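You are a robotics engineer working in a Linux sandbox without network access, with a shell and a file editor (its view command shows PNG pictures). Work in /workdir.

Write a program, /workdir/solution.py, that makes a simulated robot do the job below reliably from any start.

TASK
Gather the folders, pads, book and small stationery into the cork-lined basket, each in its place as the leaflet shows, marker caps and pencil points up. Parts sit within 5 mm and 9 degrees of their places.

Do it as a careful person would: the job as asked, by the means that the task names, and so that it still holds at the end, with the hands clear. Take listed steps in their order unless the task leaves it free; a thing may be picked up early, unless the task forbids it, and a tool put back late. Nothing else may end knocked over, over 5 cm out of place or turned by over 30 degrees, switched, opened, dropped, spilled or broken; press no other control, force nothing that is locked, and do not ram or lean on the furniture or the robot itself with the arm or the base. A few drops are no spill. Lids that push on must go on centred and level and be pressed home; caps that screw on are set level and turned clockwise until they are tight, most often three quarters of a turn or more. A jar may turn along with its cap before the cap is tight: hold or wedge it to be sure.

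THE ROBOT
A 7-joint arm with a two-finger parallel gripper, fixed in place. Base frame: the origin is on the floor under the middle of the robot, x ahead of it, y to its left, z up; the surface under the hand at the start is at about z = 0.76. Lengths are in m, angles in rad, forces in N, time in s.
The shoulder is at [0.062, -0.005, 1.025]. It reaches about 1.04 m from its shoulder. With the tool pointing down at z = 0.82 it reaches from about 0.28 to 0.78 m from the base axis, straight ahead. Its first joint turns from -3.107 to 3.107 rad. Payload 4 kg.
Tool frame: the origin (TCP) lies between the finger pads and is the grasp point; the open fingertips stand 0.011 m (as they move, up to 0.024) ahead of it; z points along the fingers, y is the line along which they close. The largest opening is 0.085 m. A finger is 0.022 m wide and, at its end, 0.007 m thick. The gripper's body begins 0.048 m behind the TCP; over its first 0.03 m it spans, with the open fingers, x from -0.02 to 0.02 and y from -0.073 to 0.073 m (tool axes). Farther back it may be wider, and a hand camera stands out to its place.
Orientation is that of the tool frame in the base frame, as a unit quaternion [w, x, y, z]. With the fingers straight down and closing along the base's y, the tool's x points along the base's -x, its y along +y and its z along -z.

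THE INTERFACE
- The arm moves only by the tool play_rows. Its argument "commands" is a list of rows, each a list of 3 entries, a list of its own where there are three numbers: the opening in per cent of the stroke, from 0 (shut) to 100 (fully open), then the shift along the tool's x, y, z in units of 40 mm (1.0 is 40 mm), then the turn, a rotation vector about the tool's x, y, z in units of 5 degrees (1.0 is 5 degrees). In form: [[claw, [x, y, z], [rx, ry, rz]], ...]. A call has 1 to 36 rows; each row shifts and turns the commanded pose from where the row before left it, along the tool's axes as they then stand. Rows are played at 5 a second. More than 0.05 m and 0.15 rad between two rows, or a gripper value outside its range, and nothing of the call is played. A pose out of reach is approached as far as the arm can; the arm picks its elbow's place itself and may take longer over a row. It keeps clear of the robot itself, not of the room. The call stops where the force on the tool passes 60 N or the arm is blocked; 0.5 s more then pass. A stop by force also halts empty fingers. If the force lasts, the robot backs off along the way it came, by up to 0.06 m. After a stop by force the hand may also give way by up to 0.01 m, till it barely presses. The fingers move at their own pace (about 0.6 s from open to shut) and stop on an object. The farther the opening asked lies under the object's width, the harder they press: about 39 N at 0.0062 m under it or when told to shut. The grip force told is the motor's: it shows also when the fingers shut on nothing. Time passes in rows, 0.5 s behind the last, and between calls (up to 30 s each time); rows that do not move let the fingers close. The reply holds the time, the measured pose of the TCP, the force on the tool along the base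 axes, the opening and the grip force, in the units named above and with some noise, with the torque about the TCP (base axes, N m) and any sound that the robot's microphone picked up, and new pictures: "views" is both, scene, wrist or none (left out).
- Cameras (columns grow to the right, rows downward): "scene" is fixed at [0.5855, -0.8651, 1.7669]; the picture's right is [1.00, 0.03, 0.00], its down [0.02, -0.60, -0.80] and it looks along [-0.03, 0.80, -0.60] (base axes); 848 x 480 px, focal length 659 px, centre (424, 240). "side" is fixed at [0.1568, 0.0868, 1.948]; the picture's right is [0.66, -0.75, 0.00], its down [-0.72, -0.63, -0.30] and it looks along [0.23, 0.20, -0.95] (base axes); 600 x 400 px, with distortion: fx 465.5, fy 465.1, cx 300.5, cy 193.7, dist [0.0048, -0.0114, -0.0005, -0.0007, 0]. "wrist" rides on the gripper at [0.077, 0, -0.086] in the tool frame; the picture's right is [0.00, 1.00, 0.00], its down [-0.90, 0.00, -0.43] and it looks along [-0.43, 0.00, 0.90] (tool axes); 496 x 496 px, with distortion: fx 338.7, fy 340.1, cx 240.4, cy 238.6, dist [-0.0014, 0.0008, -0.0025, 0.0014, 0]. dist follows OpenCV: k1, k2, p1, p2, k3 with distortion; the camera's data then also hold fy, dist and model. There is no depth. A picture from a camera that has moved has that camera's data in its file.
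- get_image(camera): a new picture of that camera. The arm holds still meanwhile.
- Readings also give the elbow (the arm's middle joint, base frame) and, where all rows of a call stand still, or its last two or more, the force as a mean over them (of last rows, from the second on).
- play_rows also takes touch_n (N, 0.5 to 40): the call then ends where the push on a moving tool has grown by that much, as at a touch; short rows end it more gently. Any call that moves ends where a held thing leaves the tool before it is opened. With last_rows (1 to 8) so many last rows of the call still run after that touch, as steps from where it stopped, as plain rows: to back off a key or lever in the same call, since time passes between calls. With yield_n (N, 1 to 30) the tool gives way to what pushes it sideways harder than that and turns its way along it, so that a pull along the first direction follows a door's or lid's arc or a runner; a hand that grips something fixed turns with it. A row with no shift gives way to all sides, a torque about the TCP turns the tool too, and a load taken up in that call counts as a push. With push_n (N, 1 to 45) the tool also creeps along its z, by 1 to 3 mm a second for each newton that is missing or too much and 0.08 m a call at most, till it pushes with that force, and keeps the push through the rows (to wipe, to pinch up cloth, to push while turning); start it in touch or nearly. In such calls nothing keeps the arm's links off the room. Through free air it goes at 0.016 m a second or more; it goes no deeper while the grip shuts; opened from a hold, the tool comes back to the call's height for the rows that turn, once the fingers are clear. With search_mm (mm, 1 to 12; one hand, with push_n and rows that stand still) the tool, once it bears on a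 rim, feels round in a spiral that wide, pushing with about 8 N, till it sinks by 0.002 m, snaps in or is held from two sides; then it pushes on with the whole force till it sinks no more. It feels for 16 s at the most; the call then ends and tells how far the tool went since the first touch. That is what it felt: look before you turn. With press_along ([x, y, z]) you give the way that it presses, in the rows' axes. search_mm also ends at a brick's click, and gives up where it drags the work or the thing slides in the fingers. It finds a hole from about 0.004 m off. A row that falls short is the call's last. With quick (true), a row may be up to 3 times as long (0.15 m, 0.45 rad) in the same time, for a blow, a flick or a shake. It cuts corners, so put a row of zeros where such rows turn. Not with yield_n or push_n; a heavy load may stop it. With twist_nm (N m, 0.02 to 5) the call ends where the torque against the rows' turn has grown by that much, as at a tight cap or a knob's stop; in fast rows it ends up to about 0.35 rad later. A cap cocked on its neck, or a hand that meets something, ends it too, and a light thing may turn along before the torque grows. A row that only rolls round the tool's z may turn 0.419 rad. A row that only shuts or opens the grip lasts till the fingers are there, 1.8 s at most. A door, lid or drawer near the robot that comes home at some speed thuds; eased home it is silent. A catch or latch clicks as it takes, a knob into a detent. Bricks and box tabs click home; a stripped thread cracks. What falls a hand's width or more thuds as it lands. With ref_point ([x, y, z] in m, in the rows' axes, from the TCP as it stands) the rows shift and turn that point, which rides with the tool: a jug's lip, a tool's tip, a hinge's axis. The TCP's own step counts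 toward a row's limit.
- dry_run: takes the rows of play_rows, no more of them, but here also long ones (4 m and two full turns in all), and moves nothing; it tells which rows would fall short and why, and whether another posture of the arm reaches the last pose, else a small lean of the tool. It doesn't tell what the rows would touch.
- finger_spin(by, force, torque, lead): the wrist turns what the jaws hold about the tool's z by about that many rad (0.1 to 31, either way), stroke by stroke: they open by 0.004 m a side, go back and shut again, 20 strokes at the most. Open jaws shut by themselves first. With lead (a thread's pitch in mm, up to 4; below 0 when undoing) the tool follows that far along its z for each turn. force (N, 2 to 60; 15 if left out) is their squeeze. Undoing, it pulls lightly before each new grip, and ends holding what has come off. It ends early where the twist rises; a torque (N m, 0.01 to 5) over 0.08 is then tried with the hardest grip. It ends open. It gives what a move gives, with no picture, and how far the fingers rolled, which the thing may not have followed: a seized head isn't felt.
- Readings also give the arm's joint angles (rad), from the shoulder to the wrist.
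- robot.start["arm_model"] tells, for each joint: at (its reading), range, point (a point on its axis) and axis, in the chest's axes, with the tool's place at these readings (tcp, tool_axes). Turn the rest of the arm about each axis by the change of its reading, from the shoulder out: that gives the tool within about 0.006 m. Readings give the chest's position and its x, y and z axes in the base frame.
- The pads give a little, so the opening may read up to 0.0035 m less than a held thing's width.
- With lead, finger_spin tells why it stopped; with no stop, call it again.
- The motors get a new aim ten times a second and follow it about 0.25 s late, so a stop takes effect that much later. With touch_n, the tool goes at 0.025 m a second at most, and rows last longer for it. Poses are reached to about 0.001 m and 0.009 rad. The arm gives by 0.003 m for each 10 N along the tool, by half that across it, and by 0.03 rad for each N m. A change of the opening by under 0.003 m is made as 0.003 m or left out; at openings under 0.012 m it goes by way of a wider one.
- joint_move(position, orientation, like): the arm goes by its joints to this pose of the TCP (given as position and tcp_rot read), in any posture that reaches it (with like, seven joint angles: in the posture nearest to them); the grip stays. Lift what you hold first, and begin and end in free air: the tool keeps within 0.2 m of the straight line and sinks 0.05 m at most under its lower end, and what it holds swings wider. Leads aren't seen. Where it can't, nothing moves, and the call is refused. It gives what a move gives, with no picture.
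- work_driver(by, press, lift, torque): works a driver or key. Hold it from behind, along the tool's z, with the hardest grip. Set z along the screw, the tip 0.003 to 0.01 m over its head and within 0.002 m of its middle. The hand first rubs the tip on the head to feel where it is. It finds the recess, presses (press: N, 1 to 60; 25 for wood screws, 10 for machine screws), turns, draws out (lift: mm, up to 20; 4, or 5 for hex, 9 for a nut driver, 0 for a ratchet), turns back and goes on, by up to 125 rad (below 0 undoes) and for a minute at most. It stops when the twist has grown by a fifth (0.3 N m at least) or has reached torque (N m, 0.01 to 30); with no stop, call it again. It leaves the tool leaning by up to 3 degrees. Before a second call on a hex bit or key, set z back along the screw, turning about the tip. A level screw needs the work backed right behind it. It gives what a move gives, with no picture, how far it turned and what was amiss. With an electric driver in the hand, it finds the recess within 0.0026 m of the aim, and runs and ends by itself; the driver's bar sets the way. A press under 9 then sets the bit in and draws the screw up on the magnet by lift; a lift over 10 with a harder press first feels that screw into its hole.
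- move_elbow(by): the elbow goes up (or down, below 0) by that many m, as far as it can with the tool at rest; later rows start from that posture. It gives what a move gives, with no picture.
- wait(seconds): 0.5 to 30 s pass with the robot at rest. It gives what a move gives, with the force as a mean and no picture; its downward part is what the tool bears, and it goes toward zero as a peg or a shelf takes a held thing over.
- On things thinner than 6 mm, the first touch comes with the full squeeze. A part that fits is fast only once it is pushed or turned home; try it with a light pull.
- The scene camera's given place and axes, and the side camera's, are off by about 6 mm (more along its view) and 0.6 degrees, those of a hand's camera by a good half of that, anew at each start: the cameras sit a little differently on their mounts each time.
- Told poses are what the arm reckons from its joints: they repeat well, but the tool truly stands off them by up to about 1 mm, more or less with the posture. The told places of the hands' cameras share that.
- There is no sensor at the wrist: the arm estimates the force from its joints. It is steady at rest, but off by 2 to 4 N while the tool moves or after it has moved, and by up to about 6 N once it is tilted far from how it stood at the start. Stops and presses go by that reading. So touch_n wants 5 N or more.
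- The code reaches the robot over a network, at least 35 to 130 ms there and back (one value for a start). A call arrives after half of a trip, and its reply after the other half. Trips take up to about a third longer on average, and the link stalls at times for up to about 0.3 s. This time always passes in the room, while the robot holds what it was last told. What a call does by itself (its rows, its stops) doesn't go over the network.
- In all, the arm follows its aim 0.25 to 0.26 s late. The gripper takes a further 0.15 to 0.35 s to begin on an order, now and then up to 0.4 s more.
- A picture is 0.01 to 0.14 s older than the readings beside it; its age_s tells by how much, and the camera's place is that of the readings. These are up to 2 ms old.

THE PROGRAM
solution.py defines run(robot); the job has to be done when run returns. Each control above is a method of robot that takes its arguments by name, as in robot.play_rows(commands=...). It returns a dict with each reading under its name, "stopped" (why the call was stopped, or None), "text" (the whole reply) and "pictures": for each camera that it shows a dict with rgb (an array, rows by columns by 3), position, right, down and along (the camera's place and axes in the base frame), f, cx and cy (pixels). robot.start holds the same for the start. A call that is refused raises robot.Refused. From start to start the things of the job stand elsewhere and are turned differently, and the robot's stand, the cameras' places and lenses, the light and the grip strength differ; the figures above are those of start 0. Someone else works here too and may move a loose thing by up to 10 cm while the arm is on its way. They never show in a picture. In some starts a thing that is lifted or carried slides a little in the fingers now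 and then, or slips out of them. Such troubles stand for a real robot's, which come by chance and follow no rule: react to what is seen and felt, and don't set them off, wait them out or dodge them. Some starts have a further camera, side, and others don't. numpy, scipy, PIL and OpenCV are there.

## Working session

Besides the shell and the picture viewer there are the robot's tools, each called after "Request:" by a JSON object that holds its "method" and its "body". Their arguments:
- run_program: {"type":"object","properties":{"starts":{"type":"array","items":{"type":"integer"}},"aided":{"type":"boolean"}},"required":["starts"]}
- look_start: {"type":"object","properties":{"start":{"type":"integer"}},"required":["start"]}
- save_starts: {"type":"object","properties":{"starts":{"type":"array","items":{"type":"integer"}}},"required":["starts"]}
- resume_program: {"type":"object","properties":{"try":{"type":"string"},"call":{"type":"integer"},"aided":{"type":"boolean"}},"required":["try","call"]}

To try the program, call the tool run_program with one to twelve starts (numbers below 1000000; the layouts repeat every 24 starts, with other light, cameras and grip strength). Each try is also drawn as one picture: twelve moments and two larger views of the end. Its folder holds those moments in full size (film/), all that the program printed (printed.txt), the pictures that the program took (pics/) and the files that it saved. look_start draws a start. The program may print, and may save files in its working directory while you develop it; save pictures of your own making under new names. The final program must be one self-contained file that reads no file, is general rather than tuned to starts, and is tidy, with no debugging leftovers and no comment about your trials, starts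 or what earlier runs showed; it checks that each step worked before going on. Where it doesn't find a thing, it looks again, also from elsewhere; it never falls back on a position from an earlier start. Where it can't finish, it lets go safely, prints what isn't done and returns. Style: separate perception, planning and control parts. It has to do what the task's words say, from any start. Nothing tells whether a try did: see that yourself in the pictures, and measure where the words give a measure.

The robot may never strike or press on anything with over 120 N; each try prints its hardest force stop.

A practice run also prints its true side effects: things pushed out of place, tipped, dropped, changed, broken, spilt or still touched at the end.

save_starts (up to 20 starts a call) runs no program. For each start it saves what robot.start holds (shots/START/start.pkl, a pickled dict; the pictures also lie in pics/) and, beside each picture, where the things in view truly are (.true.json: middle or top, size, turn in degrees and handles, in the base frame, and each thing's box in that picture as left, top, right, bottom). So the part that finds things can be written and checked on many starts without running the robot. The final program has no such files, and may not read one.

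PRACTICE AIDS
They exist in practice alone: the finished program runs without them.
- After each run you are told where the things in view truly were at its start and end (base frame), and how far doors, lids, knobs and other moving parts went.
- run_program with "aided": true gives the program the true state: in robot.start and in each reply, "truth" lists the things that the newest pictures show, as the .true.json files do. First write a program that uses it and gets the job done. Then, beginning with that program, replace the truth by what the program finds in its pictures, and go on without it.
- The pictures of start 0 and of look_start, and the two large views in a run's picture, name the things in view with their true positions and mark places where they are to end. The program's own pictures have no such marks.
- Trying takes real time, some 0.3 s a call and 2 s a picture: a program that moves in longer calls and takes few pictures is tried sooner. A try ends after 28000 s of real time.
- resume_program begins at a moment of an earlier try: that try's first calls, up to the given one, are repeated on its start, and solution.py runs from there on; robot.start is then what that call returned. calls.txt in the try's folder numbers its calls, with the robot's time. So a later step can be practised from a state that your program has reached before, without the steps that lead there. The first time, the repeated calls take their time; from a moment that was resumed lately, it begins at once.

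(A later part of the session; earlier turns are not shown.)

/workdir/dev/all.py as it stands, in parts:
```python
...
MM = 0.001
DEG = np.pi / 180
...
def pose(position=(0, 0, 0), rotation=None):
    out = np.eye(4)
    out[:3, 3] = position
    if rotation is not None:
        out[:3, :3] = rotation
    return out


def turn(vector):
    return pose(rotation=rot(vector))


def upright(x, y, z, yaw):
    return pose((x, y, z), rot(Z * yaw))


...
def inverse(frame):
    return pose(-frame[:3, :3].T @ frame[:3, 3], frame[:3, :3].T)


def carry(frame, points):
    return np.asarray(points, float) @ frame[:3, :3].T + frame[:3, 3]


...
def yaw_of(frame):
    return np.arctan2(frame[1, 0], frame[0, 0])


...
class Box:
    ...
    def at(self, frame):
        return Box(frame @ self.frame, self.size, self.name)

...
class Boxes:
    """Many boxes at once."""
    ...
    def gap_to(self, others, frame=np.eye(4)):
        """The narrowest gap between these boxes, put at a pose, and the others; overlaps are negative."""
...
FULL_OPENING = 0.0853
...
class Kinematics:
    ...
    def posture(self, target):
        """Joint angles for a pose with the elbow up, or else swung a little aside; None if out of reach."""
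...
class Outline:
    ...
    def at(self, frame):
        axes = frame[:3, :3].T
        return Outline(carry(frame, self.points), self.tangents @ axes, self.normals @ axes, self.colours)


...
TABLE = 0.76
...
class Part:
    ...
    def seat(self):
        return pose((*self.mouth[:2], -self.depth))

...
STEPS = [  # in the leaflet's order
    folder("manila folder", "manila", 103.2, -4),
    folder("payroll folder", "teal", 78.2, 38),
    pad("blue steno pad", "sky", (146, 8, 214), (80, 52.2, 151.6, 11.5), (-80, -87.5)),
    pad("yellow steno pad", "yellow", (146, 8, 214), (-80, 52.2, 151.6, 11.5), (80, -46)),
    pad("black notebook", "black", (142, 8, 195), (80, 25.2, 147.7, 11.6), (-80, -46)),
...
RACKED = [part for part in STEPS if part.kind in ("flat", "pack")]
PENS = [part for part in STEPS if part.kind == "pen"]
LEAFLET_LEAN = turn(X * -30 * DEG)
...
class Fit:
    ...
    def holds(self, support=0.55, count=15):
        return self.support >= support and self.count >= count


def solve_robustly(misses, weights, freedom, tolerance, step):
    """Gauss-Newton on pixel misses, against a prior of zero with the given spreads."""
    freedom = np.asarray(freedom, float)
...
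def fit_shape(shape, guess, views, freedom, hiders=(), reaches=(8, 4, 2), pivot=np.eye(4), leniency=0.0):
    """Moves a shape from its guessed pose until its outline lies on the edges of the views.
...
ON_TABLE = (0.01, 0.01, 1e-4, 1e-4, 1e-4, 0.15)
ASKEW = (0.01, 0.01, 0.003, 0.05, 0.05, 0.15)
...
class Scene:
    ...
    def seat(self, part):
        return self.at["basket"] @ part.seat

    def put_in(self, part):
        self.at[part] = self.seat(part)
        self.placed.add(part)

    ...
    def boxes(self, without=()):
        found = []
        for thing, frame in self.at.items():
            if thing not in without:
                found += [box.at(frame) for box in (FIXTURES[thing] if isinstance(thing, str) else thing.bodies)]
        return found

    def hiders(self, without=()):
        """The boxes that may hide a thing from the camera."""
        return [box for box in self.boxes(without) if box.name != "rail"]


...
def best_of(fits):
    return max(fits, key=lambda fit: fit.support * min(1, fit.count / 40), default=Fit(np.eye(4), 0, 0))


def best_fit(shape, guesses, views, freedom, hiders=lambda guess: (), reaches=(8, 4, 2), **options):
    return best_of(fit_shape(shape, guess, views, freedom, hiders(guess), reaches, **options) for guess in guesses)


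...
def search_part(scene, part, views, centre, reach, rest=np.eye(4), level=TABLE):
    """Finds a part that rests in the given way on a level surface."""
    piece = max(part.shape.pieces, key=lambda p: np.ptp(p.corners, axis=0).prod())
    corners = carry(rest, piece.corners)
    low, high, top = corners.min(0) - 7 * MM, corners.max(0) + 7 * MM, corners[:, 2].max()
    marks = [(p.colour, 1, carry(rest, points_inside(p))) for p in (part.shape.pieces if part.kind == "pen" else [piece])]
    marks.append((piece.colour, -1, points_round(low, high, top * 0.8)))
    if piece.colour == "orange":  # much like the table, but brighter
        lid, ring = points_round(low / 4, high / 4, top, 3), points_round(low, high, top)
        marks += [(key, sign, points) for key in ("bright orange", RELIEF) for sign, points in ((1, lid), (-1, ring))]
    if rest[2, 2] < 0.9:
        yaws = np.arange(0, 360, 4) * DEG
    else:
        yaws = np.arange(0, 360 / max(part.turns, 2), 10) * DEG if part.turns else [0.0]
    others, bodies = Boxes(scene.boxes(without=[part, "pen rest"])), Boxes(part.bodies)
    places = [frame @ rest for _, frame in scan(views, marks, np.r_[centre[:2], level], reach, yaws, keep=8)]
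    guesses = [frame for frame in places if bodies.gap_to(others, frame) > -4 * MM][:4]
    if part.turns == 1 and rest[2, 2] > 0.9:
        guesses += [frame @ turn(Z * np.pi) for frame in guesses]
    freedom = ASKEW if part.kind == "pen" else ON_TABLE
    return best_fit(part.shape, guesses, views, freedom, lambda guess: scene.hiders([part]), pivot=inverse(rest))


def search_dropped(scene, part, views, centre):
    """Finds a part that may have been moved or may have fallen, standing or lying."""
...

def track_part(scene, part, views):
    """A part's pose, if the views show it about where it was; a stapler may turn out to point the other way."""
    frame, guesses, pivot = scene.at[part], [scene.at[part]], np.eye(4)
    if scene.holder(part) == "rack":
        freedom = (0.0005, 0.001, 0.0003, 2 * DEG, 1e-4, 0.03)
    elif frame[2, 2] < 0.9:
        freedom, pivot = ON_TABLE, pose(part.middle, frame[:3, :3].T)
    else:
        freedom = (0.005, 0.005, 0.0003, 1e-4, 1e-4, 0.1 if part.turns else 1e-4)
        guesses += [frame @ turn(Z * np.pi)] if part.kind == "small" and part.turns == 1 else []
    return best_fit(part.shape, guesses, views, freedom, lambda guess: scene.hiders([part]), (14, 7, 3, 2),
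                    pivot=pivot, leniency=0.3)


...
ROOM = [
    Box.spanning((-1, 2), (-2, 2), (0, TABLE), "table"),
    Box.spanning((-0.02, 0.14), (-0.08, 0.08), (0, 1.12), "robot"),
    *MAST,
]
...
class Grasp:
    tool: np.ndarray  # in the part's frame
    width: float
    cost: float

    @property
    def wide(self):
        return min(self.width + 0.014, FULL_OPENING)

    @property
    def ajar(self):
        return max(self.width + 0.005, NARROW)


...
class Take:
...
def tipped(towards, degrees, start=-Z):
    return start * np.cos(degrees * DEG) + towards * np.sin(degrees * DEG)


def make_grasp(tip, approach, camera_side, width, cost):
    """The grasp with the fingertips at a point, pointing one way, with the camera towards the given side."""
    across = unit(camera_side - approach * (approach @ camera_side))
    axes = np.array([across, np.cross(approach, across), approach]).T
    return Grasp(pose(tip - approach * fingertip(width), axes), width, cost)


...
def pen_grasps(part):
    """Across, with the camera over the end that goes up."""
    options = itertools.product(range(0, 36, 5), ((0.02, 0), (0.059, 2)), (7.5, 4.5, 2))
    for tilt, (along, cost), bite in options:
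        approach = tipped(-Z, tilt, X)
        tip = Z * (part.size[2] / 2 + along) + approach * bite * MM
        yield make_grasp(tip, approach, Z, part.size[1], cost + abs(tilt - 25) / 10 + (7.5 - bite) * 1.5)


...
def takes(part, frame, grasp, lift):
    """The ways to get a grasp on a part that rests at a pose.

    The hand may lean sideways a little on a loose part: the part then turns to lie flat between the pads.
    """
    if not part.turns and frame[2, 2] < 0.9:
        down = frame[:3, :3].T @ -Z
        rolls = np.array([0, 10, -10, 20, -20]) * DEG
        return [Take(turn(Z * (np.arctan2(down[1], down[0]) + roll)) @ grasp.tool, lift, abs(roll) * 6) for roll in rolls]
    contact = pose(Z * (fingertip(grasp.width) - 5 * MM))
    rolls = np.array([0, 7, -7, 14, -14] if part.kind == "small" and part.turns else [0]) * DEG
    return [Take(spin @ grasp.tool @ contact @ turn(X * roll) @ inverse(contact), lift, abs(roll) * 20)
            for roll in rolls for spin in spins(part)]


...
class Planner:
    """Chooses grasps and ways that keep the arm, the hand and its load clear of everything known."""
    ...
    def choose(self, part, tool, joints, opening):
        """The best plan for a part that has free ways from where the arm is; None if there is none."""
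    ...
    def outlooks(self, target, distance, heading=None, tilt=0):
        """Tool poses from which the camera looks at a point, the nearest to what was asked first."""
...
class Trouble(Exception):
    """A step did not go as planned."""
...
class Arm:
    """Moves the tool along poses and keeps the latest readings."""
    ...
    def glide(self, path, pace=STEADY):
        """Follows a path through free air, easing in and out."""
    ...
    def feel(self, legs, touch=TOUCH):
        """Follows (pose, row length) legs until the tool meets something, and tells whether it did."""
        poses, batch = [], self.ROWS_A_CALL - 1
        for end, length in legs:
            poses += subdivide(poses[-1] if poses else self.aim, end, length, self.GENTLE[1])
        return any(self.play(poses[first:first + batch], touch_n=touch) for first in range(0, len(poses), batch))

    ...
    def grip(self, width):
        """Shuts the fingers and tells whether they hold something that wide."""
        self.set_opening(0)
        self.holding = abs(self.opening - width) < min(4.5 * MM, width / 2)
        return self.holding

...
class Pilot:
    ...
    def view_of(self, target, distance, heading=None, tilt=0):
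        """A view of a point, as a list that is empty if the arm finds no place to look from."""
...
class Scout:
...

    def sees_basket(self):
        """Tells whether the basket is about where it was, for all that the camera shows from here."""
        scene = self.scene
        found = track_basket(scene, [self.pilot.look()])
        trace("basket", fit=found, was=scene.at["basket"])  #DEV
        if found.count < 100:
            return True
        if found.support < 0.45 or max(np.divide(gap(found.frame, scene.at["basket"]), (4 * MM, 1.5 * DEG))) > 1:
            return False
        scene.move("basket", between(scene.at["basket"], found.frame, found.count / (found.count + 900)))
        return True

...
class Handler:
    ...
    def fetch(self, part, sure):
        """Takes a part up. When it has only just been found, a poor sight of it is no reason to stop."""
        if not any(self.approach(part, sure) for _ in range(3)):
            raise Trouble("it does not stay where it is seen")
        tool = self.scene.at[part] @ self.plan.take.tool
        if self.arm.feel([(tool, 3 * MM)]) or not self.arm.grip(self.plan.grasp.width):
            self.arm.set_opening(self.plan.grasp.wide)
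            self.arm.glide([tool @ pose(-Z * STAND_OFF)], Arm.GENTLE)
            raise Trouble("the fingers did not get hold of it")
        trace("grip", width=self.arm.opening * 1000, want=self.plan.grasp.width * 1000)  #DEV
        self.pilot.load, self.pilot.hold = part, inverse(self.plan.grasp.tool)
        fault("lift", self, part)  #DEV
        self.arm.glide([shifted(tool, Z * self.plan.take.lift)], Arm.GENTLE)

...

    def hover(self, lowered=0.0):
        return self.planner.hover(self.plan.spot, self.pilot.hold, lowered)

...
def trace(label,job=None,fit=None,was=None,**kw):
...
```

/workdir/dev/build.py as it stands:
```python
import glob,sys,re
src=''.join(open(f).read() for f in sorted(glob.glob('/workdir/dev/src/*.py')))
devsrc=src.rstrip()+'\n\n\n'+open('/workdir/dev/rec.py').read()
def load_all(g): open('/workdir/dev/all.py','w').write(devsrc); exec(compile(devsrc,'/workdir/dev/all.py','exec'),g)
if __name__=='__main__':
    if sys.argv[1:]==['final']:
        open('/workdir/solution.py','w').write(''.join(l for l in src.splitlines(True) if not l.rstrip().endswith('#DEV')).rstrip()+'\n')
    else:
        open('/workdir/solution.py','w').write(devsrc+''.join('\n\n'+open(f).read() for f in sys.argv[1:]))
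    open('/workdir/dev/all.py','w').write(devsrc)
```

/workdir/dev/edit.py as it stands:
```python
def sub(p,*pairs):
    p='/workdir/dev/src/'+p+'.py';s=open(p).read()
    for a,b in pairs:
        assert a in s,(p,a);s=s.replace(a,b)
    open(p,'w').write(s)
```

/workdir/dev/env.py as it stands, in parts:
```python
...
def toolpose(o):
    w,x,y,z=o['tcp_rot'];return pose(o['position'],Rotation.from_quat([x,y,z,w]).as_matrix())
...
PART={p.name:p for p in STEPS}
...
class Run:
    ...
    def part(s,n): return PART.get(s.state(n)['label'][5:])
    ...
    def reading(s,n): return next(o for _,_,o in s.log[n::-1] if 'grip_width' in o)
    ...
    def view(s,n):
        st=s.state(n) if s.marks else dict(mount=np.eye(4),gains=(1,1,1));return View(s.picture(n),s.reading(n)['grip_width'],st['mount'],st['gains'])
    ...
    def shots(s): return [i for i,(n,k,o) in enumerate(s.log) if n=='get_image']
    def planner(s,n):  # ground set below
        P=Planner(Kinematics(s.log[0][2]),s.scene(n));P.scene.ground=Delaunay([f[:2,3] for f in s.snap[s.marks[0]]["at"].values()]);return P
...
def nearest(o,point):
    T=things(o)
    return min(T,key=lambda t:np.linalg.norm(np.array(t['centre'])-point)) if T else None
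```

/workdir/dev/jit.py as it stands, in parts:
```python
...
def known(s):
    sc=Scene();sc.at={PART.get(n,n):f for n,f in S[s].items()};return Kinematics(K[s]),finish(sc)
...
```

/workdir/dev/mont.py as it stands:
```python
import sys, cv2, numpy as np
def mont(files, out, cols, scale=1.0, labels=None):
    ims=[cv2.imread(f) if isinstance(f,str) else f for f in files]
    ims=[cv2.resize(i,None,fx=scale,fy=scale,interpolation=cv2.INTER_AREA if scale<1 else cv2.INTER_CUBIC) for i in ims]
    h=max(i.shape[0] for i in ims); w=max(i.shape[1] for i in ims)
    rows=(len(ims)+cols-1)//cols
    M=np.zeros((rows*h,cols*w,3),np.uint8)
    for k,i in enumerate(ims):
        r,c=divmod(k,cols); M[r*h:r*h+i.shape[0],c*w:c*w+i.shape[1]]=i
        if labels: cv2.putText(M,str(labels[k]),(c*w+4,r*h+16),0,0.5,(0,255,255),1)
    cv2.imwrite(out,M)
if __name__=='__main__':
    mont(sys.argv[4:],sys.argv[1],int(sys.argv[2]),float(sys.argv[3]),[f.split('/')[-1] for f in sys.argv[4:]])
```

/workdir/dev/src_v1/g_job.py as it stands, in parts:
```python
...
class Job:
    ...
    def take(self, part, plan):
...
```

View /workdir/dev/a.png

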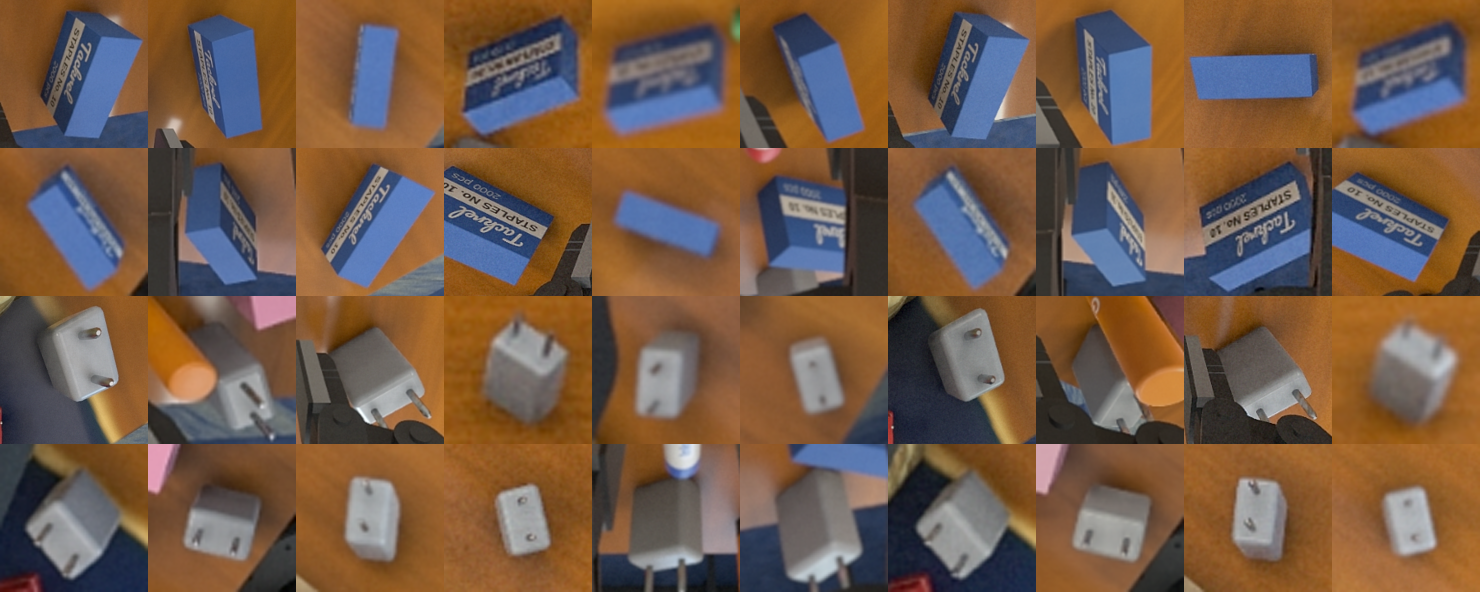

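```bash
cd /workdir/dev; cat t21.py; python3 t21.py 012_start32 334 "right pencil" 48 | cut -c1-150
```

```text
from env import *
R=Run(sys.argv[1]);n=int(sys.argv[2]);p=PART[sys.argv[3]];P=R.planner(n+1);sc=P.scene;k=P.kinematics;ob=P.obstacles([p]);bx=ROOM+sc.boxes([p]);B=sc.at['basket']
for g in by_cost(grasps(p))[:int(sys.argv[4])]:
    lift=P.LIFTS[sc.holder(p)];t=P.best_take(p,sc.at[p],g,lift,ob);s=P.best_spot(g,seatings(p),ob);T=sc.at[p]@by_cost(takes(p,sc.at[p],g,lift))[0].tool
    print('%.1f'%g.cost,g.tool[:3,2].round(2),g.tool[:3,0].round(1),'take',t and '%.1f'%t.cost,worst(hand_boxes(g.wide),bx,T),'|',worst(hand_boxes(g.wide),bx,T@pose(-Z*STAND_OFF)),'str %.2f'%k.stretch(T),k.posture(T) is not None,'| spot',s and '%.1f'%s.cost)
0.0 [ 0.91  0.   -0.42] [0.4 0.  0.9] take None -17.7 camera/rim | -39.5 camera/blue steno pad str 0.65 True | spot 0.0
0.5 [ 0.94  0.   -0.34] [0.3 0.  0.9] take None -10.4 pad/table | -21.7 camera/payroll folder str 0.66 True | spot 0.0
0.5 [ 0.87  0.   -0.5 ] [0.5 0.  0.9] take None -35.8 wrist/payroll folder | -47.8 camera/blue steno pad str 0.64 True | spot 0.0
1.0 [ 0.97  0.   -0.26] [0.3 0.  1. ] take None -9.7 pad/table | -6.9 camera/blue steno pad str 0.67 True | spot 0.0
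1.0 [ 0.82  0.   -0.57] [0.6 0.  0.8] take None -48.3 wrist/blue steno pad | -48.6 camera/blue steno pad str 0.63 True | spot 0.0
1.5 [ 0.98  0.   -0.17] [0.2 0.  1. ] take None -8.9 pad/table | 8.6 camera/payroll folder str 0.68 True | spot 0.0
2.0 [ 1.    0.   -0.09] [0.1 0.  1. ] take None -8.1 pad/table | 25.7 camera/manila folder str 0.70 True | spot 0.1
2.0 [ 0.91  0.   -0.42] [0.4 0.  0.9] take None -45.7 camera/blue steno pad | -48.8 camera/blue steno pad str 0.64 True | spot 0.0
2.5 [1. 0. 0.] [0. 0. 1.] take None -7.2 pad/table | 30.0 / str 0.71 True | spot 0.8
2.5 [ 0.94  0.   -0.34] [0.3 0.  0.9] take None -33.9 camera/payroll folder | -38.4 camera/blue steno pad str 0.64 True | spot 0.0
2.5 [ 0.87  0.   -0.5 ] [0.5 0.  0.9] take None -48.0 camera/blue steno pad | -49.6 camera/blue steno pad str 0.63 True | spot 0.0
3.0 [ 0.97  0.   -0.26] [0.3 0.  1. ] take None -20.3 camera/payroll folder | -35.8 camera/payroll folder str 0.65 True | spot 0.0
3.0 [ 0.82  0.   -0.57] [0.6 0.  0.8] take None -50.1 wrist/blue steno pad | -50.4 camera/blue steno pad str 0.62 True | spot 0.0
3.5 [ 0.98  0.   -0.17] [0.2 0.  1. ] take None -12.7 finger/blue marker | -17.0 camera/payroll folder str 0.67 True | spot 0.0
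4.0 [ 1.    0.   -0.09] [0.1 0.  1. ] take None -12.7 finger/blue marker | -11.8 camera/blue steno pad str 0.68 True | spot 0.0
4.5 [1. 0. 0.] [0. 0. 1.] take None -12.5 finger/blue marker | 4.8 camera/payroll folder str 0.69 True | spot 0.0
4.5 [ 0.91  0.   -0.42] [0.4 0.  0.9] take None -14.7 camera/rim | -40.8 camera/blue steno pad str 0.65 True | spot 0.0
5.0 [ 0.94  0.   -0.34] [0.3 0.  0.9] take None -7.6 pad/table | -22.8 camera/payroll folder str 0.66 True | spot 0.0
5.0 [ 0.87  0.   -0.5 ] [0.5 0.  0.9] take None -35.8 wrist/payroll folder | -47.9 camera/blue steno pad str 0.64 True | spot 0.0
5.5 [ 0.97  0.   -0.26] [0.3 0.  1. ] take None -6.8 pad/table | -7.8 camera/blue steno pad str 0.67 True | spot 0.0
5.5 [ 0.82  0.   -0.57] [0.6 0.  0.8] take None -48.3 wrist/blue steno pad | -48.6 camera/blue steno pad str 0.63 True | spot 0.0
6.0 [ 0.98  0.   -0.17] [0.2 0.  1. ] take None -6.0 pad/table | 8.1 camera/payroll folder str 0.68 True | spot 0.0
6.5 [ 1.    0.   -0.09] [0.1 0.  1. ] take None -5.1 pad/table | 25.4 camera/manila folder str 0.70 True | spot 0.1
6.5 [ 0.91  0.   -0.42] [0.4 0.  0.9] take None -47.0 camera/blue steno pad | -48.9 camera/blue steno pad str 0.64 True | spot 0.0
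7.0 [1. 0. 0.] [0. 0. 1.] take None -4.2 pad/table | 30.0 / str 0.71 True | spot 0.8
7.0 [ 0.94  0.   -0.34] [0.3 0.  0.9] take None -35.0 camera/payroll folder | -35.8 camera/payroll folder str 0.64 True | spot 0.0
7.0 [ 0.87  0.   -0.5 ] [0.5 0.  0.9] take None -48.0 camera/blue steno pad | -49.7 camera/blue steno pad str 0.63 True | spot 0.0
7.5 [ 0.97  0.   -0.26] [0.3 0.  1. ] take None -21.2 camera/payroll folder | -33.3 camera/payroll folder str 0.65 True | spot 0.0
7.5 [ 0.82  0.   -0.57] [0.6 0.  0.8] take None -50.1 wrist/blue steno pad | -50.5 camera/blue steno pad str 0.62 True | spot 0.0
8.0 [ 0.98  0.   -0.17] [0.2 0.  1. ] take None -12.1 camera/blue steno pad | -17.0 camera/payroll folder str 0.67 True | spot 0.0
8.2 [ 0.91  0.   -0.42] [0.4 0.  0.9] take None -14.6 wrist/payroll folder | -41.9 camera/blue steno pad str 0.65 True | spot 0.0
8.5 [ 1.    0.   -0.09] [0.1 0.  1. ] take None -10.8 finger/blue marker | -11.8 camera/blue steno pad str 0.68 True | spot 0.0
8.8 [ 0.94  0.   -0.34] [0.3 0.  0.9] take None -5.3 pad/table | -23.7 camera/payroll folder str 0.66 True | spot 0.0
8.8 [ 0.87  0.   -0.5 ] [0.5 0.  0.9] take None -35.8 wrist/payroll folder | -48.0 camera/blue steno pad str 0.64 True | spot 0.0
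9.0 [1. 0. 0.] [0. 0. 1.] take None -10.6 finger/blue marker | 4.8 camera/payroll folder str 0.69 True | spot 0.0
9.2 [ 0.97  0.   -0.26] [0.3 0.  1. ] take None -4.4 pad/table | -8.4 camera/blue steno pad str 0.67 True | spot 0.0
9.2 [ 0.82  0.   -0.57] [0.6 0.  0.8] take None -48.3 wrist/blue steno pad | -48.7 camera/blue steno pad str 0.63 True | spot 0.0
9.8 [ 0.98  0.   -0.17] [0.2 0.  1. ] take None -3.5 pad/table | 7.6 camera/payroll folder str 0.68 True | spot 0.0
10.2 [ 1.    0.   -0.09] [0.1 0.  1. ] take None -2.6 pad/table | 25.1 camera/manila folder str 0.70 True | spot 0.0
10.2 [ 0.91  0.   -0.42] [0.4 0.  0.9] take None -47.5 camera/blue steno pad | -48.1 camera/blue steno pad str 0.64 True | spot 0.0
10.8 [1. 0. 0.] [0. 0. 1.] take None -1.7 pad/table | 30.0 / str 0.71 True | spot 0.8
10.8 [ 0.94  0.   -0.34] [0.3 0.  0.9] take None -35.7 camera/payroll folder | -35.8 camera/payroll folder str 0.64 True | spot 0.0
10.8 [ 0.87  0.   -0.5 ] [0.5 0.  0.9] take None -48.1 camera/blue steno pad | -49.8 camera/blue steno pad str 0.63 True | spot 0.0
11.2 [ 0.97  0.   -0.26] [0.3 0.  1. ] take None -21.9 camera/payroll folder | -30.9 camera/payroll folder str 0.65 True | spot 0.0
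11.2 [ 0.82  0.   -0.57] [0.6 0.  0.8] take None -50.1 wrist/blue steno pad | -50.5 camera/blue steno pad str 0.62 True | spot 0.0
11.8 [ 0.98  0.   -0.17] [0.2 0.  1. ] take None -12.1 camera/blue steno pad | -17.0 camera/payroll folder str 0.67 True | spot 0.0
12.2 [ 1.    0.   -0.09] [0.1 0.  1. ] take None -9.2 finger/blue marker | -11.8 camera/blue steno pad str 0.68 True | spot 0.0
12.8 [1. 0. 0.] [0. 0. 1.] take None -9.0 finger/blue marker | 4.7 camera/payroll folder str 0.69 True | spot 0.0
```

```bash
cd /workdir; awk '/==== teal charger/{f=1} /==== grey charger/{f=0} f' runs/012_start31/trace.txt | cut -c1-150;  awk '/==== battery/{f=1} /==== book/{f=0} f' runs/012_start31/trace.txt | cut -c1-150; awk '/==== left pencil/{f=1} /==== right pencil/{f=0} f' runs/012_start31/trace.txt | grep -v STOP | cut -c1-150; cat dev/src/a_geometry.py | sed -n 1,174p
```

```text
 486 ==== teal charger t=1219 wall 1132 cpu 69
 486 plan cost 0.4 final True short 2.0 lean 0.0
 492 track sup 0.65 n 61 d 1.1 0.1 0.4 r 0.0 0.0 0.0
 494 near sup 0.63 n 78 d -0.1 -0.1 0.7 r 0.0 0.0 -0.3
 497 grip width 24.0 want 24.0
 502 basket sup 0.86 n 155 d -1.5 0.5 -0.0 r 0.0 0.0 -0.0
 504 basket sup 0.73 n 151 d -1.5 0.1 -0.0 r 0.0 -0.0 0.0
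 506 insert aside -0.0 0.0 0.0 sunk 12.4 of 12.2 stopped False
 509 seated sup 0.77 n 52 part teal charger lean 0.7 -0.7 -0.0
 188 ==== battery pack t=444 wall 436 cpu 25
 188 plan cost 3.8 final True short 0.0 lean 0.0
 192 track sup 0.40 n 88 d 1.1 0.1 0.4 r 0.3 -0.0 -4.5
 194 near sup 0.32 n 108 d -0.2 0.7 0.4 r -0.0 -0.0 0.9
 195 TROUBLE why it is not where it was
 196 ==== battery pack t=461 wall 452 cpu 28
 202 rack sup 0.38 n 148 d 2.5 -0.1 0.0 r -0.0 0.0 -0.0
 202 battery pack sup 0.55 n 61 d 0.4 0.5 0.0 r 0.0 0.0 4.4
 202 plan cost 3.8 final True short 0.0 lean 0.0
 206 track sup 0.38 n 88 d 0.3 -0.1 0.0 r 0.2 -0.0 -1.1
 208 near sup 0.31 n 106 d -0.1 0.2 -0.1 r -0.1 -0.0 0.2
 211 grip width 64.4 want 62.0
 218 basket sup 0.63 n 110 d 0.8 -2.5 -0.0 r 0.0 0.0 -0.0
 220 basket sup 0.91 n 348 d 0.2 -0.5 0.0 r 0.0 0.0 0.0
 222 insert aside 0.0 0.0 0.0 sunk 29.0 of 28.2 stopped False
 225 seated sup 0.57 n 99 part battery pack lean -0.4 -1.8 0.0
 274 ==== left pencil t=636 wall 607 cpu 36
 274 plan cost 2.4 final True short 0.0 lean 0.0
 279 track sup 0.84 n 114 d -0.0 -0.4 -0.4 r 0.1 0.0 -0.0
 281 near sup 0.77 n 123 d -0.0 -0.4 -0.5 r -0.1 0.0 -0.0
 284 grip width 7.1 want 7.4
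 289 basket sup 0.57 n 13 d 1.2 -3.4 0.0 r 0.0 -0.0 0.9
 291 basket sup 0.85 n 229 d 3.6 0.0 -0.0 r 0.0 0.0 -0.0
 293 insert aside 0.0 -0.0 0.0 sunk 1.8 of 43.2 stopped True
 296 insert aside -1.0 -1.7 0.0 sunk 1.9 of 43.2 stopped True
 299 insert aside 1.0 1.7 0.0 sunk 1.8 of 43.2 stopped True
 302 insert aside 1.3 -0.8 0.0 sunk 1.7 of 43.2 stopped True
 305 insert aside -1.3 0.8 0.0 sunk 1.7 of 43.2 stopped True
 308 insert aside -2.3 -3.9 0.0 sunk 3.9 of 43.2 stopped True
 311 insert aside 2.3 3.9 0.0 sunk 1.8 of 43.2 stopped True
 312 TROUBLE why it does not go into its pocket
 313 ==== left pencil t=729 wall 686 cpu 39
 320 basket sup 0.87 n 632 d -0.5 0.0 -1.4 r -0.1 -0.0 0.0
 326 plan cost 2.4 final True short 0.0 lean 0.0
 329 track sup 0.81 n 114 d -0.0 0.7 1.1 r -0.1 0.0 -0.0
 331 near sup 0.76 n 125 d -0.0 -0.2 -0.3 r -0.2 0.0 -0.0
 334 grip width 7.1 want 7.4
 339 basket sup 0.00 n 0 d 0.0 0.0 0.0 r 0.0 0.0 0.0
 341 basket sup 0.83 n 231 d 3.8 -0.1 -0.0 r 0.0 0.0 -0.1
 343 insert aside 0.0 -0.0 0.0 sunk 43.5 of 43.2 stopped False
 346 seated sup 0.76 n 90 part left pencil lean 12.0 -6.3 -0.0
"""Fills the cork-lined basket with the stationery, step by step as its leaflet shows.

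Parts: geometry helpers, what is known of the things, perception, planning, control, the job.
Poses are 4x4 matrices in the base frame; lengths are in metres, angles in radians.
"""
import itertools
from dataclasses import dataclass, field, replace

import cv2
import numpy as np
from scipy.spatial import ConvexHull, Delaunay
from scipy.spatial.transform import Rotation

# ======================================================================================
# Geometry
# ======================================================================================

MM = 0.001
DEG = np.pi / 180
X, Y, Z = np.eye(3)


def unit(v):
    v = np.asarray(v, float)
    return v / np.maximum(np.linalg.norm(v, axis=-1, keepdims=True), 1e-12)


def rot(vector):
    """Rotation matrix of a rotation vector."""
    return cv2.Rodrigues(np.asarray(vector, float).reshape(3, 1))[0]


def rotvec(matrix):
    return Rotation.from_matrix(matrix[:3, :3]).as_rotvec()


def pose(position=(0, 0, 0), rotation=None):
    out = np.eye(4)
    out[:3, 3] = position
    if rotation is not None:
        out[:3, :3] = rotation
    return out


def turn(vector):
    return pose(rotation=rot(vector))


def upright(x, y, z, yaw):
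    return pose((x, y, z), rot(Z * yaw))


def twist(six):
    """Pose of a shift and a rotation vector."""
    return pose(six[:3], rot(six[3:6]))


def inverse(frame):
    return pose(-frame[:3, :3].T @ frame[:3, 3], frame[:3, :3].T)


def carry(frame, points):
    return np.asarray(points, float) @ frame[:3, :3].T + frame[:3, 3]


def shifted(frame, by):
    """The pose moved by a vector given in the base frame."""
    return pose(by) @ frame


def yaw_of(frame):
    return np.arctan2(frame[1, 0], frame[0, 0])


def wrap(angle):
    return (angle + np.pi) % (2 * np.pi) - np.pi


def gap(a, b):
    """Distance and angle between two poses."""
    return np.linalg.norm(a[:3, 3] - b[:3, 3]), np.linalg.norm(rotvec(a[:3, :3].T @ b[:3, :3]))


def between(a, b, share):
    step = rotvec(a[:3, :3].T @ b[:3, :3])
    return pose(a[:3, 3] + share * (b[:3, 3] - a[:3, 3]), a[:3, :3] @ rot(share * step))


def subdivide(a, b, length, angle):
    """Poses after a, up to b, no farther apart than the given length and angle."""
    distance, rotation = gap(a, b)
    count = max(1, int(np.ceil(max(distance / length, rotation / angle) - 1e-9)))
    return [between(a, b, (k + 1) / count) for k in range(count)]


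def box_corners(size, centre=(0, 0, 0)):
    return np.array(list(itertools.product((-0.5, 0.5), repeat=3))) * size + centre


@dataclass
class Box:
    frame: np.ndarray
    size: np.ndarray
    name: str = ""

    @staticmethod
    def spanning(x, y, z, name=""):
        """The box between the given limits along the three axes."""
        limits = np.sort(np.array([x, y, z], float), axis=1)
        return Box(pose(limits.mean(1)), limits[:, 1] - limits[:, 0], name)

    @staticmethod
    def bar(a, b, width, thickness, name=""):
        """A bar from a to b with its ends drawn out; the width lies along x where it can."""
        a, b = np.asarray(a, float), np.asarray(b, float)
        along = unit(b - a)
        across = unit(np.cross(along, X if abs(along[0]) < 0.9 else Y))
        axes = np.array([np.cross(across, along), across, along]).T
        return Box(pose((a + b) / 2, axes), np.array([width, thickness, np.linalg.norm(b - a) + thickness]), name)

    def at(self, frame):
        return Box(frame @ self.frame, self.size, self.name)

    def grown(self, by):
        return Box(self.frame, self.size + 2 * np.asarray(by), self.name)

    def corners(self):
        return carry(self.frame, box_corners(self.size))

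    def blocks(self, eye, points):
        """Which of the points the box hides from the eye."""
        back = inverse(self.frame)
        start = carry(back, eye)
        way = carry(back, points) - start
        way[np.abs(way) < 1e-12] = 1e-12
        a, b = (-self.size / 2 - start) / way, (self.size / 2 - start) / way
        enter, leave = np.minimum(a, b).max(-1), np.maximum(a, b).min(-1)
        return (enter < leave) & (enter < 1) & (leave > 0)


class Boxes:
    """Many boxes at once."""

    WIDE = 0.03  # wider gaps all read as this

    def __init__(self, boxes):
        self.frames = np.array([box.frame for box in boxes]).reshape(-1, 4, 4)
        self.halves = np.array([box.size for box in boxes]).reshape(-1, 3) / 2

    def lowest(self, frame):
        frames = frame @ self.frames
        return np.min(frames[:, 2, 3] - np.sum(np.abs(frames[:, 2, :3]) * self.halves, axis=1))

    def distances(self, points):
        """From each point to each box."""
        local = np.einsum("nmi,mij->nmj", points[:, None] - self.frames[:, :3, 3], self.frames[:, :3, :3])
        return np.linalg.norm(np.maximum(np.abs(local) - self.halves, 0), axis=2)

    def gap_to(self, others, frame=np.eye(4)):
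        """The narrowest gap between these boxes, put at a pose, and the others; overlaps are negative."""
        frames = frame @ self.frames
        i, j = np.nonzero(others.distances(frames[:, :3, 3]) - np.linalg.norm(self.halves, axis=1)[:, None] < self.WIDE)
        if not len(i):
            return self.WIDE
        mine, theirs = frames[i, :3, :3], others.frames[j, :3, :3]
        my_axes, their_axes = mine.transpose(0, 2, 1), theirs.transpose(0, 2, 1)
        crossed = np.cross(my_axes[:, :, None], their_axes[:, None, :]).reshape(-1, 9, 3)
        axes = unit(np.concatenate([my_axes, their_axes, crossed], axis=1))
        apart = np.abs(axes @ (frames[i, :3, 3:] - others.frames[j, :3, 3:]))
        apart -= np.abs(axes @ mine) @ self.halves[i][:, :, None] + np.abs(axes @ theirs) @ others.halves[j][:, :, None]
        apart[np.linalg.norm(axes, axis=2) < 0.5] = -np.inf
        return min(apart.max(1).min(), self.WIDE)
```

```bash
cd /workdir/dev; python3 - <<'E'
from edit import sub
sub('e_planning',("""    width: float
    cost: float

    @property
    def wide""","""    width: float
    cost: float
    short: float = 0.0  # how far the hand stops before it, to feel for the surface under the part

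    @property
    def wide"""),
('''    """Across, with the camera over the end that goes up."""
    options = itertools.product(range(0, 36, 5), ((0.02, 0), (0.059, 2)), (7.5, 4.5, 2))
    for tilt, (along, cost), bite in options:
        approach = tipped(-Z, tilt, X)
        tip = Z * (part.size[2] / 2 + along) + approach * bite * MM
        yield make_grasp(tip, approach, Z, part.size[1], cost + abs(tilt - 25) / 10 + (7.5 - bite) * 1.5)
''','''    """Across, with the camera over the end that goes up; on a bare surface with the fingertips alone, either way."""
    for tilt, (along, cost), bite in itertools.product(range(0, 36, 5), ((0.02, 0), (0.059, 2)), (7.5, 4.5)):
        approach = tipped(-Z, tilt, X)
        tip = part.middle + Z * along + approach * bite * MM
        yield make_grasp(tip, approach, Z, part.size[1], cost + abs(tilt - 25) / 10 + (7.5 - bite) * 1.5)
    for end, tilt, along in itertools.product((1, -1), (0, 10, -10, 20, -20), (0.02, 0, -0.02, 0.04, 0.059, -0.059)):
        bite = min(part.size[1] / 2, 4.5 * MM) - 0.011 * abs(np.sin(tilt * DEG))
        tip, cost = part.middle + Z * end * along + X * bite, 7 + abs(tilt) / 10 + abs(along - 0.02) * 20
        yield replace(make_grasp(tip, tipped(-end * Z, tilt, X), end * Z, part.size[1], cost), short=4 * MM)
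'''),
("""        return [Take(turn(Z * (np.arctan2(down[1], down[0]) + roll)) @ grasp.tool, lift, abs(roll) * 6) for roll in rolls]
""","""        tool = turn(Z * np.arctan2(down[1], down[0])) @ grasp.tool @ pose(-Z * grasp.short)
        return [Take(turn(Z * roll) @ tool, lift, abs(roll) * 6) for roll in rolls]
"""),
("""        down = frame[:3, :3].T @ -Z
        rolls = np.array([0, 10, -10, 20, -20]) * DEG
""","""        down, rolls = frame[:3, :3].T @ -Z, np.array([0, 10, -10, 20, -20]) * DEG
"""))
sub('h_handler',("""        if not any(self.approach(part, sure) for _ in range(3)):
            raise Trouble("it does not stay where it is seen")
        tool = self.scene.at[part] @ self.plan.take.tool
        if self.arm.feel([(tool, 3 * MM)]) or not self.arm.grip(self.plan.grasp.width):
""","""        if part in STAPLERS and self.scene.at[part][2, 2] > 0.9 and not self.scout.orient(part) and not sure:
            raise Trouble("it is not where it was")
        if not any(self.approach(part, sure) for _ in range(3)):
            raise Trouble("it does not stay where it is seen")
        tool = self.scene.at[part] @ self.plan.take.tool
        if not (self.reach(tool) and self.arm.grip(self.plan.grasp.width)):
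"""),
("""    def hover(self, lowered=0.0):
""","""    def reach(self, tool):
        \"\"\"Puts the open fingers round the part, and tells whether they got there.\"\"\"
        arm, short = self.arm, self.plan.grasp.short
        if arm.feel([(tool, 3 * MM)]):
            return False
        if short:
            arm.feel([(tool @ pose(Z * (short + 4 * MM)), 0.7 * MM)], 6)
            trace("NOTE reach", beyond=((inverse(tool) @ arm.tool)[2, 3] - short) * 1000)  #DEV
            arm.glide([tool @ pose(Z * min((inverse(tool) @ arm.tool)[2, 3], short + 1.5 * MM))], Arm.CREEP)
        return True

    def hover(self, lowered=0.0):
"""))
sub('c2_things',("""PENS = [""","""STAPLERS = [part for part in STEPS if part.kind == "small" and part.turns == 1]
PENS = ["""))
sub('d3_scene',("""    if part.turns == 1 and rest[2, 2] > 0.9:
        guesses += [frame @ turn(Z * np.pi) for frame in guesses]
    freedom = ASKEW if part.kind == "pen" else ON_TABLE
    return best_fit(part.shape, guesses, views, freedom, lambda guess: scene.hiders([part]), pivot=inverse(rest))
""","""    if part in STAPLERS and rest[2, 2] > 0.9:
        guesses += [frame @ turn(Z * np.pi) for frame in guesses]
    fits = [best_fit(part.shape, guesses, views, freedom, lambda guess: scene.hiders([part]), pivot=inverse(rest))
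            for freedom in ([ON_TABLE, ASKEW] if part in PENS else [ON_TABLE])]
    return fits[-1] if fits[-1].support > fits[0].support + 0.1 else fits[0]
"""),
('''def track_part(scene, part, views):
    """A part's pose, if the views show it about where it was; a stapler may turn out to point the other way."""
    frame, guesses, pivot = scene.at[part], [scene.at[part]], np.eye(4)
''','''def track_part(scene, part, views, spin=0.0):
    """A part's pose, if the views show it about where it was, but for a given turn."""
    frame, pivot = scene.at[part] @ turn(Z * spin), np.eye(4)
'''),
("""        guesses += [frame @ turn(Z * np.pi)] if part.kind == "small" and part.turns == 1 else []
    return best_fit(part.shape, guesses, views, freedom, lambda guess: scene.hiders([part]), (14, 7, 3, 2),
                    pivot=pivot, leniency=0.3)
""","""    return fit_shape(part.shape, frame, views, freedom, scene.hiders([part]), (14, 7, 3, 2), pivot, 0.3)
"""))
sub('g_scout',("""    def sees_basket(self):
""","""    def orient(self, part):
        \"\"\"Looks at a stapler from the side, where hinge and jaw differ most. Tells whether it was seen.\"\"\"
        scene, frame, views, found = self.scene, self.scene.at[part], [], None
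        outer = np.sign(frame[:3, 1] @ (frame - scene.at["basket"])[:3, 3])
        for side, aside in itertools.product((outer, -outer), (0, 40)):
            views += self.pilot.view_of(carry(frame, part.middle), 0.24, yaw_of(frame) + side * (90 + aside) * DEG, 45)
            if views:
                other, found = sorted((track_part(scene, part, views, spin) for spin in (0, np.pi)), key=Fit.merit)
                trace("orient", fit=found, other=other.support, was=frame)  #DEV
                if found.count >= 40 and (found.support < 0.3 or found.support > other.support + 0.15):
                    break
        if found and found.holds(0.5):
            scene.at[part] = found.frame
        return found is None or found.holds(0.5)

    def sees_basket(self):
"""))
sub('d2_fits',("""        return self.support >= support and self.count >= count
""","""        return self.support >= support and self.count >= count

    def merit(self):
        return self.support * min(1, self.count / 40)
"""))
sub('d3_scene',("key=lambda fit: fit.support * min(1, fit.count / 40), default","key=Fit.merit, default"))
E
cd ..; python3 dev/build.py; cd dev; cat > t35.py <<'E'
from env import *
for r,name,ns in [('012_start32','right pencil',[317,333,338,343,583]),('012_start24','red marker',[383])]:
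    R=Run(r);p=PART[name]
    for n in ns:
        sh=[m for m in R.shots() if m<=n][-2:];sc=R.scene(n);t=time.time()
        f=search_dropped(sc,p,[R.view(m) for m in sh],carry(sc.at[p],p.middle));c=carry(f.frame,p.middle);T=nearest(R.log[n][2],c)
        print(r,n,'%.2f'%f.support,c,T['centre'],'tilt %.1f'%np.degrees(np.arccos(f.frame[2,2])),T['tilt'],'%.0fs'%(time.time()-t),end=' ')
        P=R.planner(n);P.scene.at[p]=f.frame;o=R.reading(n);t=time.time();a=P.choose(p,toolpose(o),np.array(o['joint angles']),o['grip_width'])
        print(a and ('%.1f'%a.cost,a.spot.final,a.grasp.short,a.grasp.tool[:3,2].round(2)),'%.0fs'%(time.time()-t))
E
python3 t35.py
```

```text
012_start32 317 0.75 [0.7547 0.1804 0.7637] [0.753, 0.18, 0.764] tilt 90.0 90 1s ('8.3', True, 0.004, array([ 0.98,  0.  , -0.17])) 1s
012_start32 333 0.81 [0.7606 0.1861 0.7607] [0.759, 0.187, 0.764] tilt 90.9 90 0s ('13.8', True, 0.004, array([ 0.98,  0.  , -0.17])) 3s
012_start32 338 0.74 [0.7601 0.1862 0.7637] [0.759, 0.187, 0.764] tilt 90.0 90 1s ('8.3', True, 0.004, array([ 0.98,  0.  , -0.17])) 2s
012_start32 343 0.77 [0.7601 0.1862 0.7637] [0.759, 0.187, 0.764] tilt 90.0 90 0s ('8.3', True, 0.004, array([ 0.98,  0.  , -0.17])) 2s
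012_start32 583 0.79 [0.7599 0.1859 0.7637] [0.759, 0.187, 0.764] tilt 90.0 90 1s ('10.9', True, 0.004, array([ 0.98,  0.  , -0.17])) 8s
012_start24 383 0.77 [0.6215 0.119  0.7824] [0.621, 0.117, 0.782] tilt 101.9 102 1s ('8.8', True, 0.004, array([1., 0., 0.])) 3s
```

```bash
cd /workdir/dev; cat > t36.py <<'E'
from jit import *
# random drops: t36.py seed count kind
r=np.random.default_rng(int(sys.argv[1]));U=r.uniform;ok=0
for i in range(int(sys.argv[2])):
    s=r.integers(11);k,sc=known(s);P=Planner(k,sc);p=r.choice([q for q in STEPS if q.kind==sys.argv[3]])
    for q in STEPS[:STEPS.index(p)]: sc.put_in(q)
    a,b=carry(sc.at[p],p.middle),sc.seat(p)[:3,3];ob=Boxes(ROOM[1:]+sc.boxes([p]))
    lying=pose(Z*p.size[1]/2)@turn(X*r.choice([1,-1])*np.pi/2)@pose(-p.middle)
    while 1:
        c=a+(b-a)*U(0,1)+r.normal(0,.06 if p.kind=='pen' else .04,3);f=upright(*c[:2],TABLE,U(0,7))@lying
        if Boxes(p.bodies).gap_to(ob,f)>.001 and (inverse(sc.at['basket'])@np.r_[c,1])[1]>-.24: break
    sc.at[p]=f;tool=next(P.outlooks(c*[1,1,0]+Z*TABLE,.36));q=k.posture(tool);t=time.time();msg=''
    for leg in range(3):
        pl=P.choose(p,tool,q,FULL_OPENING)
        if pl is None: msg+=' NONE';break
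        msg+=' %.1f%s'%(pl.cost,'' if pl.spot.final else ' detour')
        if pl.spot.final: ok+=1;break
        sc.at[p]=sc.at['basket']@pl.spot.frame
    print(s,p.name,carry(inverse(sc.at['basket']),c)[:2].round(2),'gap %.0f'%(Boxes(p.bodies).gap_to(ob,f)*1000),msg,'%.0fs'%(time.time()-t),flush=True)
print(ok)
E
(timeout 550 python3 t36.py 0 30 pen > /tmp/p.txt 2>&1 &) ; timeout 550 python3 t36.py 1 24 small; sleep 5; cat /tmp/p.txt
```

```text
5 grey charger [ 0.23 -0.18] gap 8  14.4 detour 0.4 4s
10 teal charger [-0.03 -0.19] gap 28  16.9 detour 0.4 3s
1 staple box [ 0.34 -0.2 ] gap 30  14.6 detour 1.2 3s
10 glue stick [ 0.27 -0.14] gap 30  NONE 3s
0 grey charger [ 0.03 -0.17] gap 4  NONE 2s
9 red stapler [ 0.25 -0.13] gap 18  NONE 3s
0 pink cube [ 0.28 -0.13] gap 24  20.0 detour 3.2 5s
7 teal charger [-0.01 -0.2 ] gap 28  NONE 2s
0 red stapler [ 0.01 -0.18] gap 26  NONE 4s
3 red stapler [-0.02 -0.2 ] gap 15  NONE 4s
5 teal charger [-0.01 -0.19] gap 22  NONE 2s
4 teal charger [-0.04 -0.17] gap 11  NONE 2s
7 grey charger [ 0.29 -0.09] gap 30  NONE 22s
1 red stapler [-0.05 -0.18] gap 2  NONE 5s
7 teal charger [ 0.22 -0.13] gap 2  NONE 2s
1 glue stick [ 0.22 -0.08] gap 4  NONE 3s
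8 teal charger [-0.03 -0.21] gap 30  NONE 2s
1 staple box [ 0.37 -0.15] gap 30  16.3 detour 1.2 4s
8 grey charger [ 0.06 -0.17] gap 9  20.6 detour 1.5 4s
4 teal charger [-0.03 -0.19] gap 30  16.3 detour 0.8 4s
3 grey charger [ 0.49 -0.15] gap 30  NONE 2s
3 red stapler [ 0.06 -0.22] gap 30  NONE 3s
6 staple box [ 0.47 -0.04] gap 22  17.7 detour 1.2 3s
1 red stapler [ 0.14 -0.17] gap 2  NONE 5s
8
9 green marker [0.38 0.11] gap 26  10.6 4s
2 green marker [0.47 0.09] gap 27  18.4 16s
4 green marker [ 0.35 -0.07] gap 21  9.1 6s
5 right pencil [0.48 0.05] gap 1  NONE 14s
8 red marker [0.24 0.07] gap 10  10.0 4s
6 green marker [ 0.29 -0.13] gap 7  8.0 3s
2 green marker [ 0.4  -0.05] gap 3  11.3 2s
4 green marker [ 0.35 -0.11] gap 11  7.9 3s
7 left pencil [ 0.2  -0.08] gap 9  14.7 14s
8 red marker [0.34 0.04] gap 6  10.0 detour 3.0 18s
9 right pencil [0.21 0.01] gap 12  NONE 10s
9 blue marker [ 0.31 -0.05] gap 4  11.8 5s
```

```bash
cd /workdir/dev; python3 - <<'E'
from edit import sub
sub('e_planning',("""        for tilt in (-60, -45, 45, 60):
            approach = tipped(side * axis, tilt)
            yield make_grasp(Z * (height - 0.014) + approach * 2 * MM, approach, side * axis, span, cost + 6)
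""","""        for tilt, bite in itertools.product((-75, -60, -45, 45, 60, 75), (2 * MM, -2 * MM)):
            approach = tipped(side * axis, tilt)
            tip = Z * (height - 0.014) + approach * bite
            yield make_grasp(tip, approach, side * axis, span, cost + 7 - bite * 500)
"""))
E
cd ..; python3 dev/build.py; cd dev; sed -n 55,75p src/e_planning.py >/dev/null; timeout 550 python3 t36.py 1 24 small; cat /tmp/p.txt | tail -19
```

```text
5 grey charger [ 0.23 -0.18] gap 8  25.0 detour 0.4 4s
10 teal charger [-0.03 -0.19] gap 28  16.9 detour 0.4 5s
1 staple box [ 0.34 -0.2 ] gap 30  14.6 detour 1.2 4s
10 glue stick [ 0.27 -0.14] gap 30  9.5 1s
0 grey charger [ 0.03 -0.17] gap 4  NONE 3s
9 red stapler [ 0.25 -0.13] gap 18  NONE 4s
0 pink cube [ 0.28 -0.13] gap 24  20.0 detour 3.2 7s
7 teal charger [-0.01 -0.2 ] gap 28  NONE 46s
0 red stapler [ 0.01 -0.18] gap 26  NONE 4s
3 red stapler [-0.02 -0.2 ] gap 15  NONE 4s
5 teal charger [-0.01 -0.19] gap 22  NONE 28s
4 teal charger [-0.04 -0.17] gap 11  NONE 45s
7 grey charger [ 0.29 -0.09] gap 30  NONE 30s
1 red stapler [-0.05 -0.18] gap 2  NONE 5s
7 teal charger [ 0.22 -0.13] gap 2  NONE 2s
1 glue stick [ 0.22 -0.08] gap 4  9.3 1s
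8 teal charger [-0.03 -0.21] gap 30  NONE 49s
1 staple box [ 0.37 -0.15] gap 30  16.3 detour 1.2 6s
8 grey charger [ 0.06 -0.17] gap 9  18.6 detour 1.5 5s
4 teal charger [-0.03 -0.19] gap 30  27.7 detour 0.7 6s
3 grey charger [ 0.49 -0.15] gap 30  20.0 detour 1.0 4s
3 red stapler [ 0.06 -0.22] gap 30  NONE 4s
6 staple box [ 0.47 -0.04] gap 22  15.7 detour 1.2 4s
1 red stapler [ 0.14 -0.17] gap 2  NONE 6s
11
8 green marker [0.45 0.07] gap 11  16.0 15s
9 blue marker [ 0.27 -0.06] gap 12  8.4 3s
1 left pencil [ 0.19 -0.01] gap 6  NONE 10s
1 green marker [0.49 0.05] gap 30  7.9 3s
6 red marker [ 0.25 -0.15] gap 5  13.6 3s
1 green marker [ 0.2  -0.03] gap 3  NONE 9s
4 blue marker [ 0.34 -0.08] gap 6  9.0 6s
7 red marker [ 0.3  -0.06] gap 8  10.2 3s
10 right pencil [0.37 0.05] gap 3  12.2 4s
6 blue marker [ 0.28 -0.1 ] gap 24  7.5 3s
2 blue marker [ 0.33 -0.13] gap 13  10.3 3s
4 left pencil [ 0.21 -0.11] gap 8  9.5 2s
5 left pencil [ 0.31 -0.04] gap 8  9.9 3s
9 left pencil [ 0.22 -0.01] gap 2  NONE 10s
0 red marker [0.39 0.1 ] gap 2  11.2 detour 3.0 18s
6 red marker [0.27 0.09] gap 12  8.9 4s
0 right pencil [0.32 0.17] gap 8  NONE 11s
3 green marker [ 0.36 -0.1 ] gap 2  7.9 1s
24
```

```bash
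cd /workdir/dev; sed 's/^    sc.at\[p\]=f;tool=/    sc.at[p]=f\n    if i!=int(sys.argv[4]): continue\n    ob=P.obstacles([p]);bx=ROOM+sc.boxes([p])\n    for g in by_cost(grasps(p)):\n        t=P.best_take(p,f,g,.03,ob)\n        if t: s_=P.best_spot(g,P.parkings(p),ob);print("%.1f %.1f"%(g.cost,t.cost),g.tool[:3,2].round(2),g.tool[:3,0].round(2),g.width,s_ and s_.cost,worst(hand_boxes(g.ajar),ROOM[:1],pose((1,1,TABLE))@g.tool))\n    sys.exit()\n    tool=/' t36.py > t37.py; python3 t37.py 1 24 small 7;  python3 t37.py 1 24 small 12
```

```text
10.0 5.3 [-0.   -0.97 -0.26] [ 0.    0.26 -0.97] 0.038 None -47.6 camera/table
10.0 5.0 [ 0.    0.97 -0.26] [0.   0.26 0.97] 0.038 None -3.2 plug/table
12.0 5.0 [-0.   -0.97 -0.26] [ 0.    0.26 -0.97] 0.038 None -46.5 camera/table
12.0 4.7 [ 0.    0.97 -0.26] [0.   0.26 0.97] 0.038 None -2.2 plug/table
10.0 0.2 [-0.   -0.97 -0.26] [ 0.    0.26 -0.97] 0.038 None -47.6 camera/table
10.0 1.9 [-0.   -0.87 -0.5 ] [ 0.    0.5  -0.87] 0.038 None -13.0 camera/table
10.0 0.2 [ 0.    0.97 -0.26] [0.   0.26 0.97] 0.038 None -3.2 plug/table
12.0 0.2 [-0.   -0.97 -0.26] [ 0.    0.26 -0.97] 0.038 None -46.5 camera/table
12.0 1.8 [-0.   -0.87 -0.5 ] [ 0.    0.5  -0.87] 0.038 None -11.0 camera/table
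12.0 0.2 [ 0.    0.97 -0.26] [0.   0.26 0.97] 0.038 None -2.2 plug/table
```

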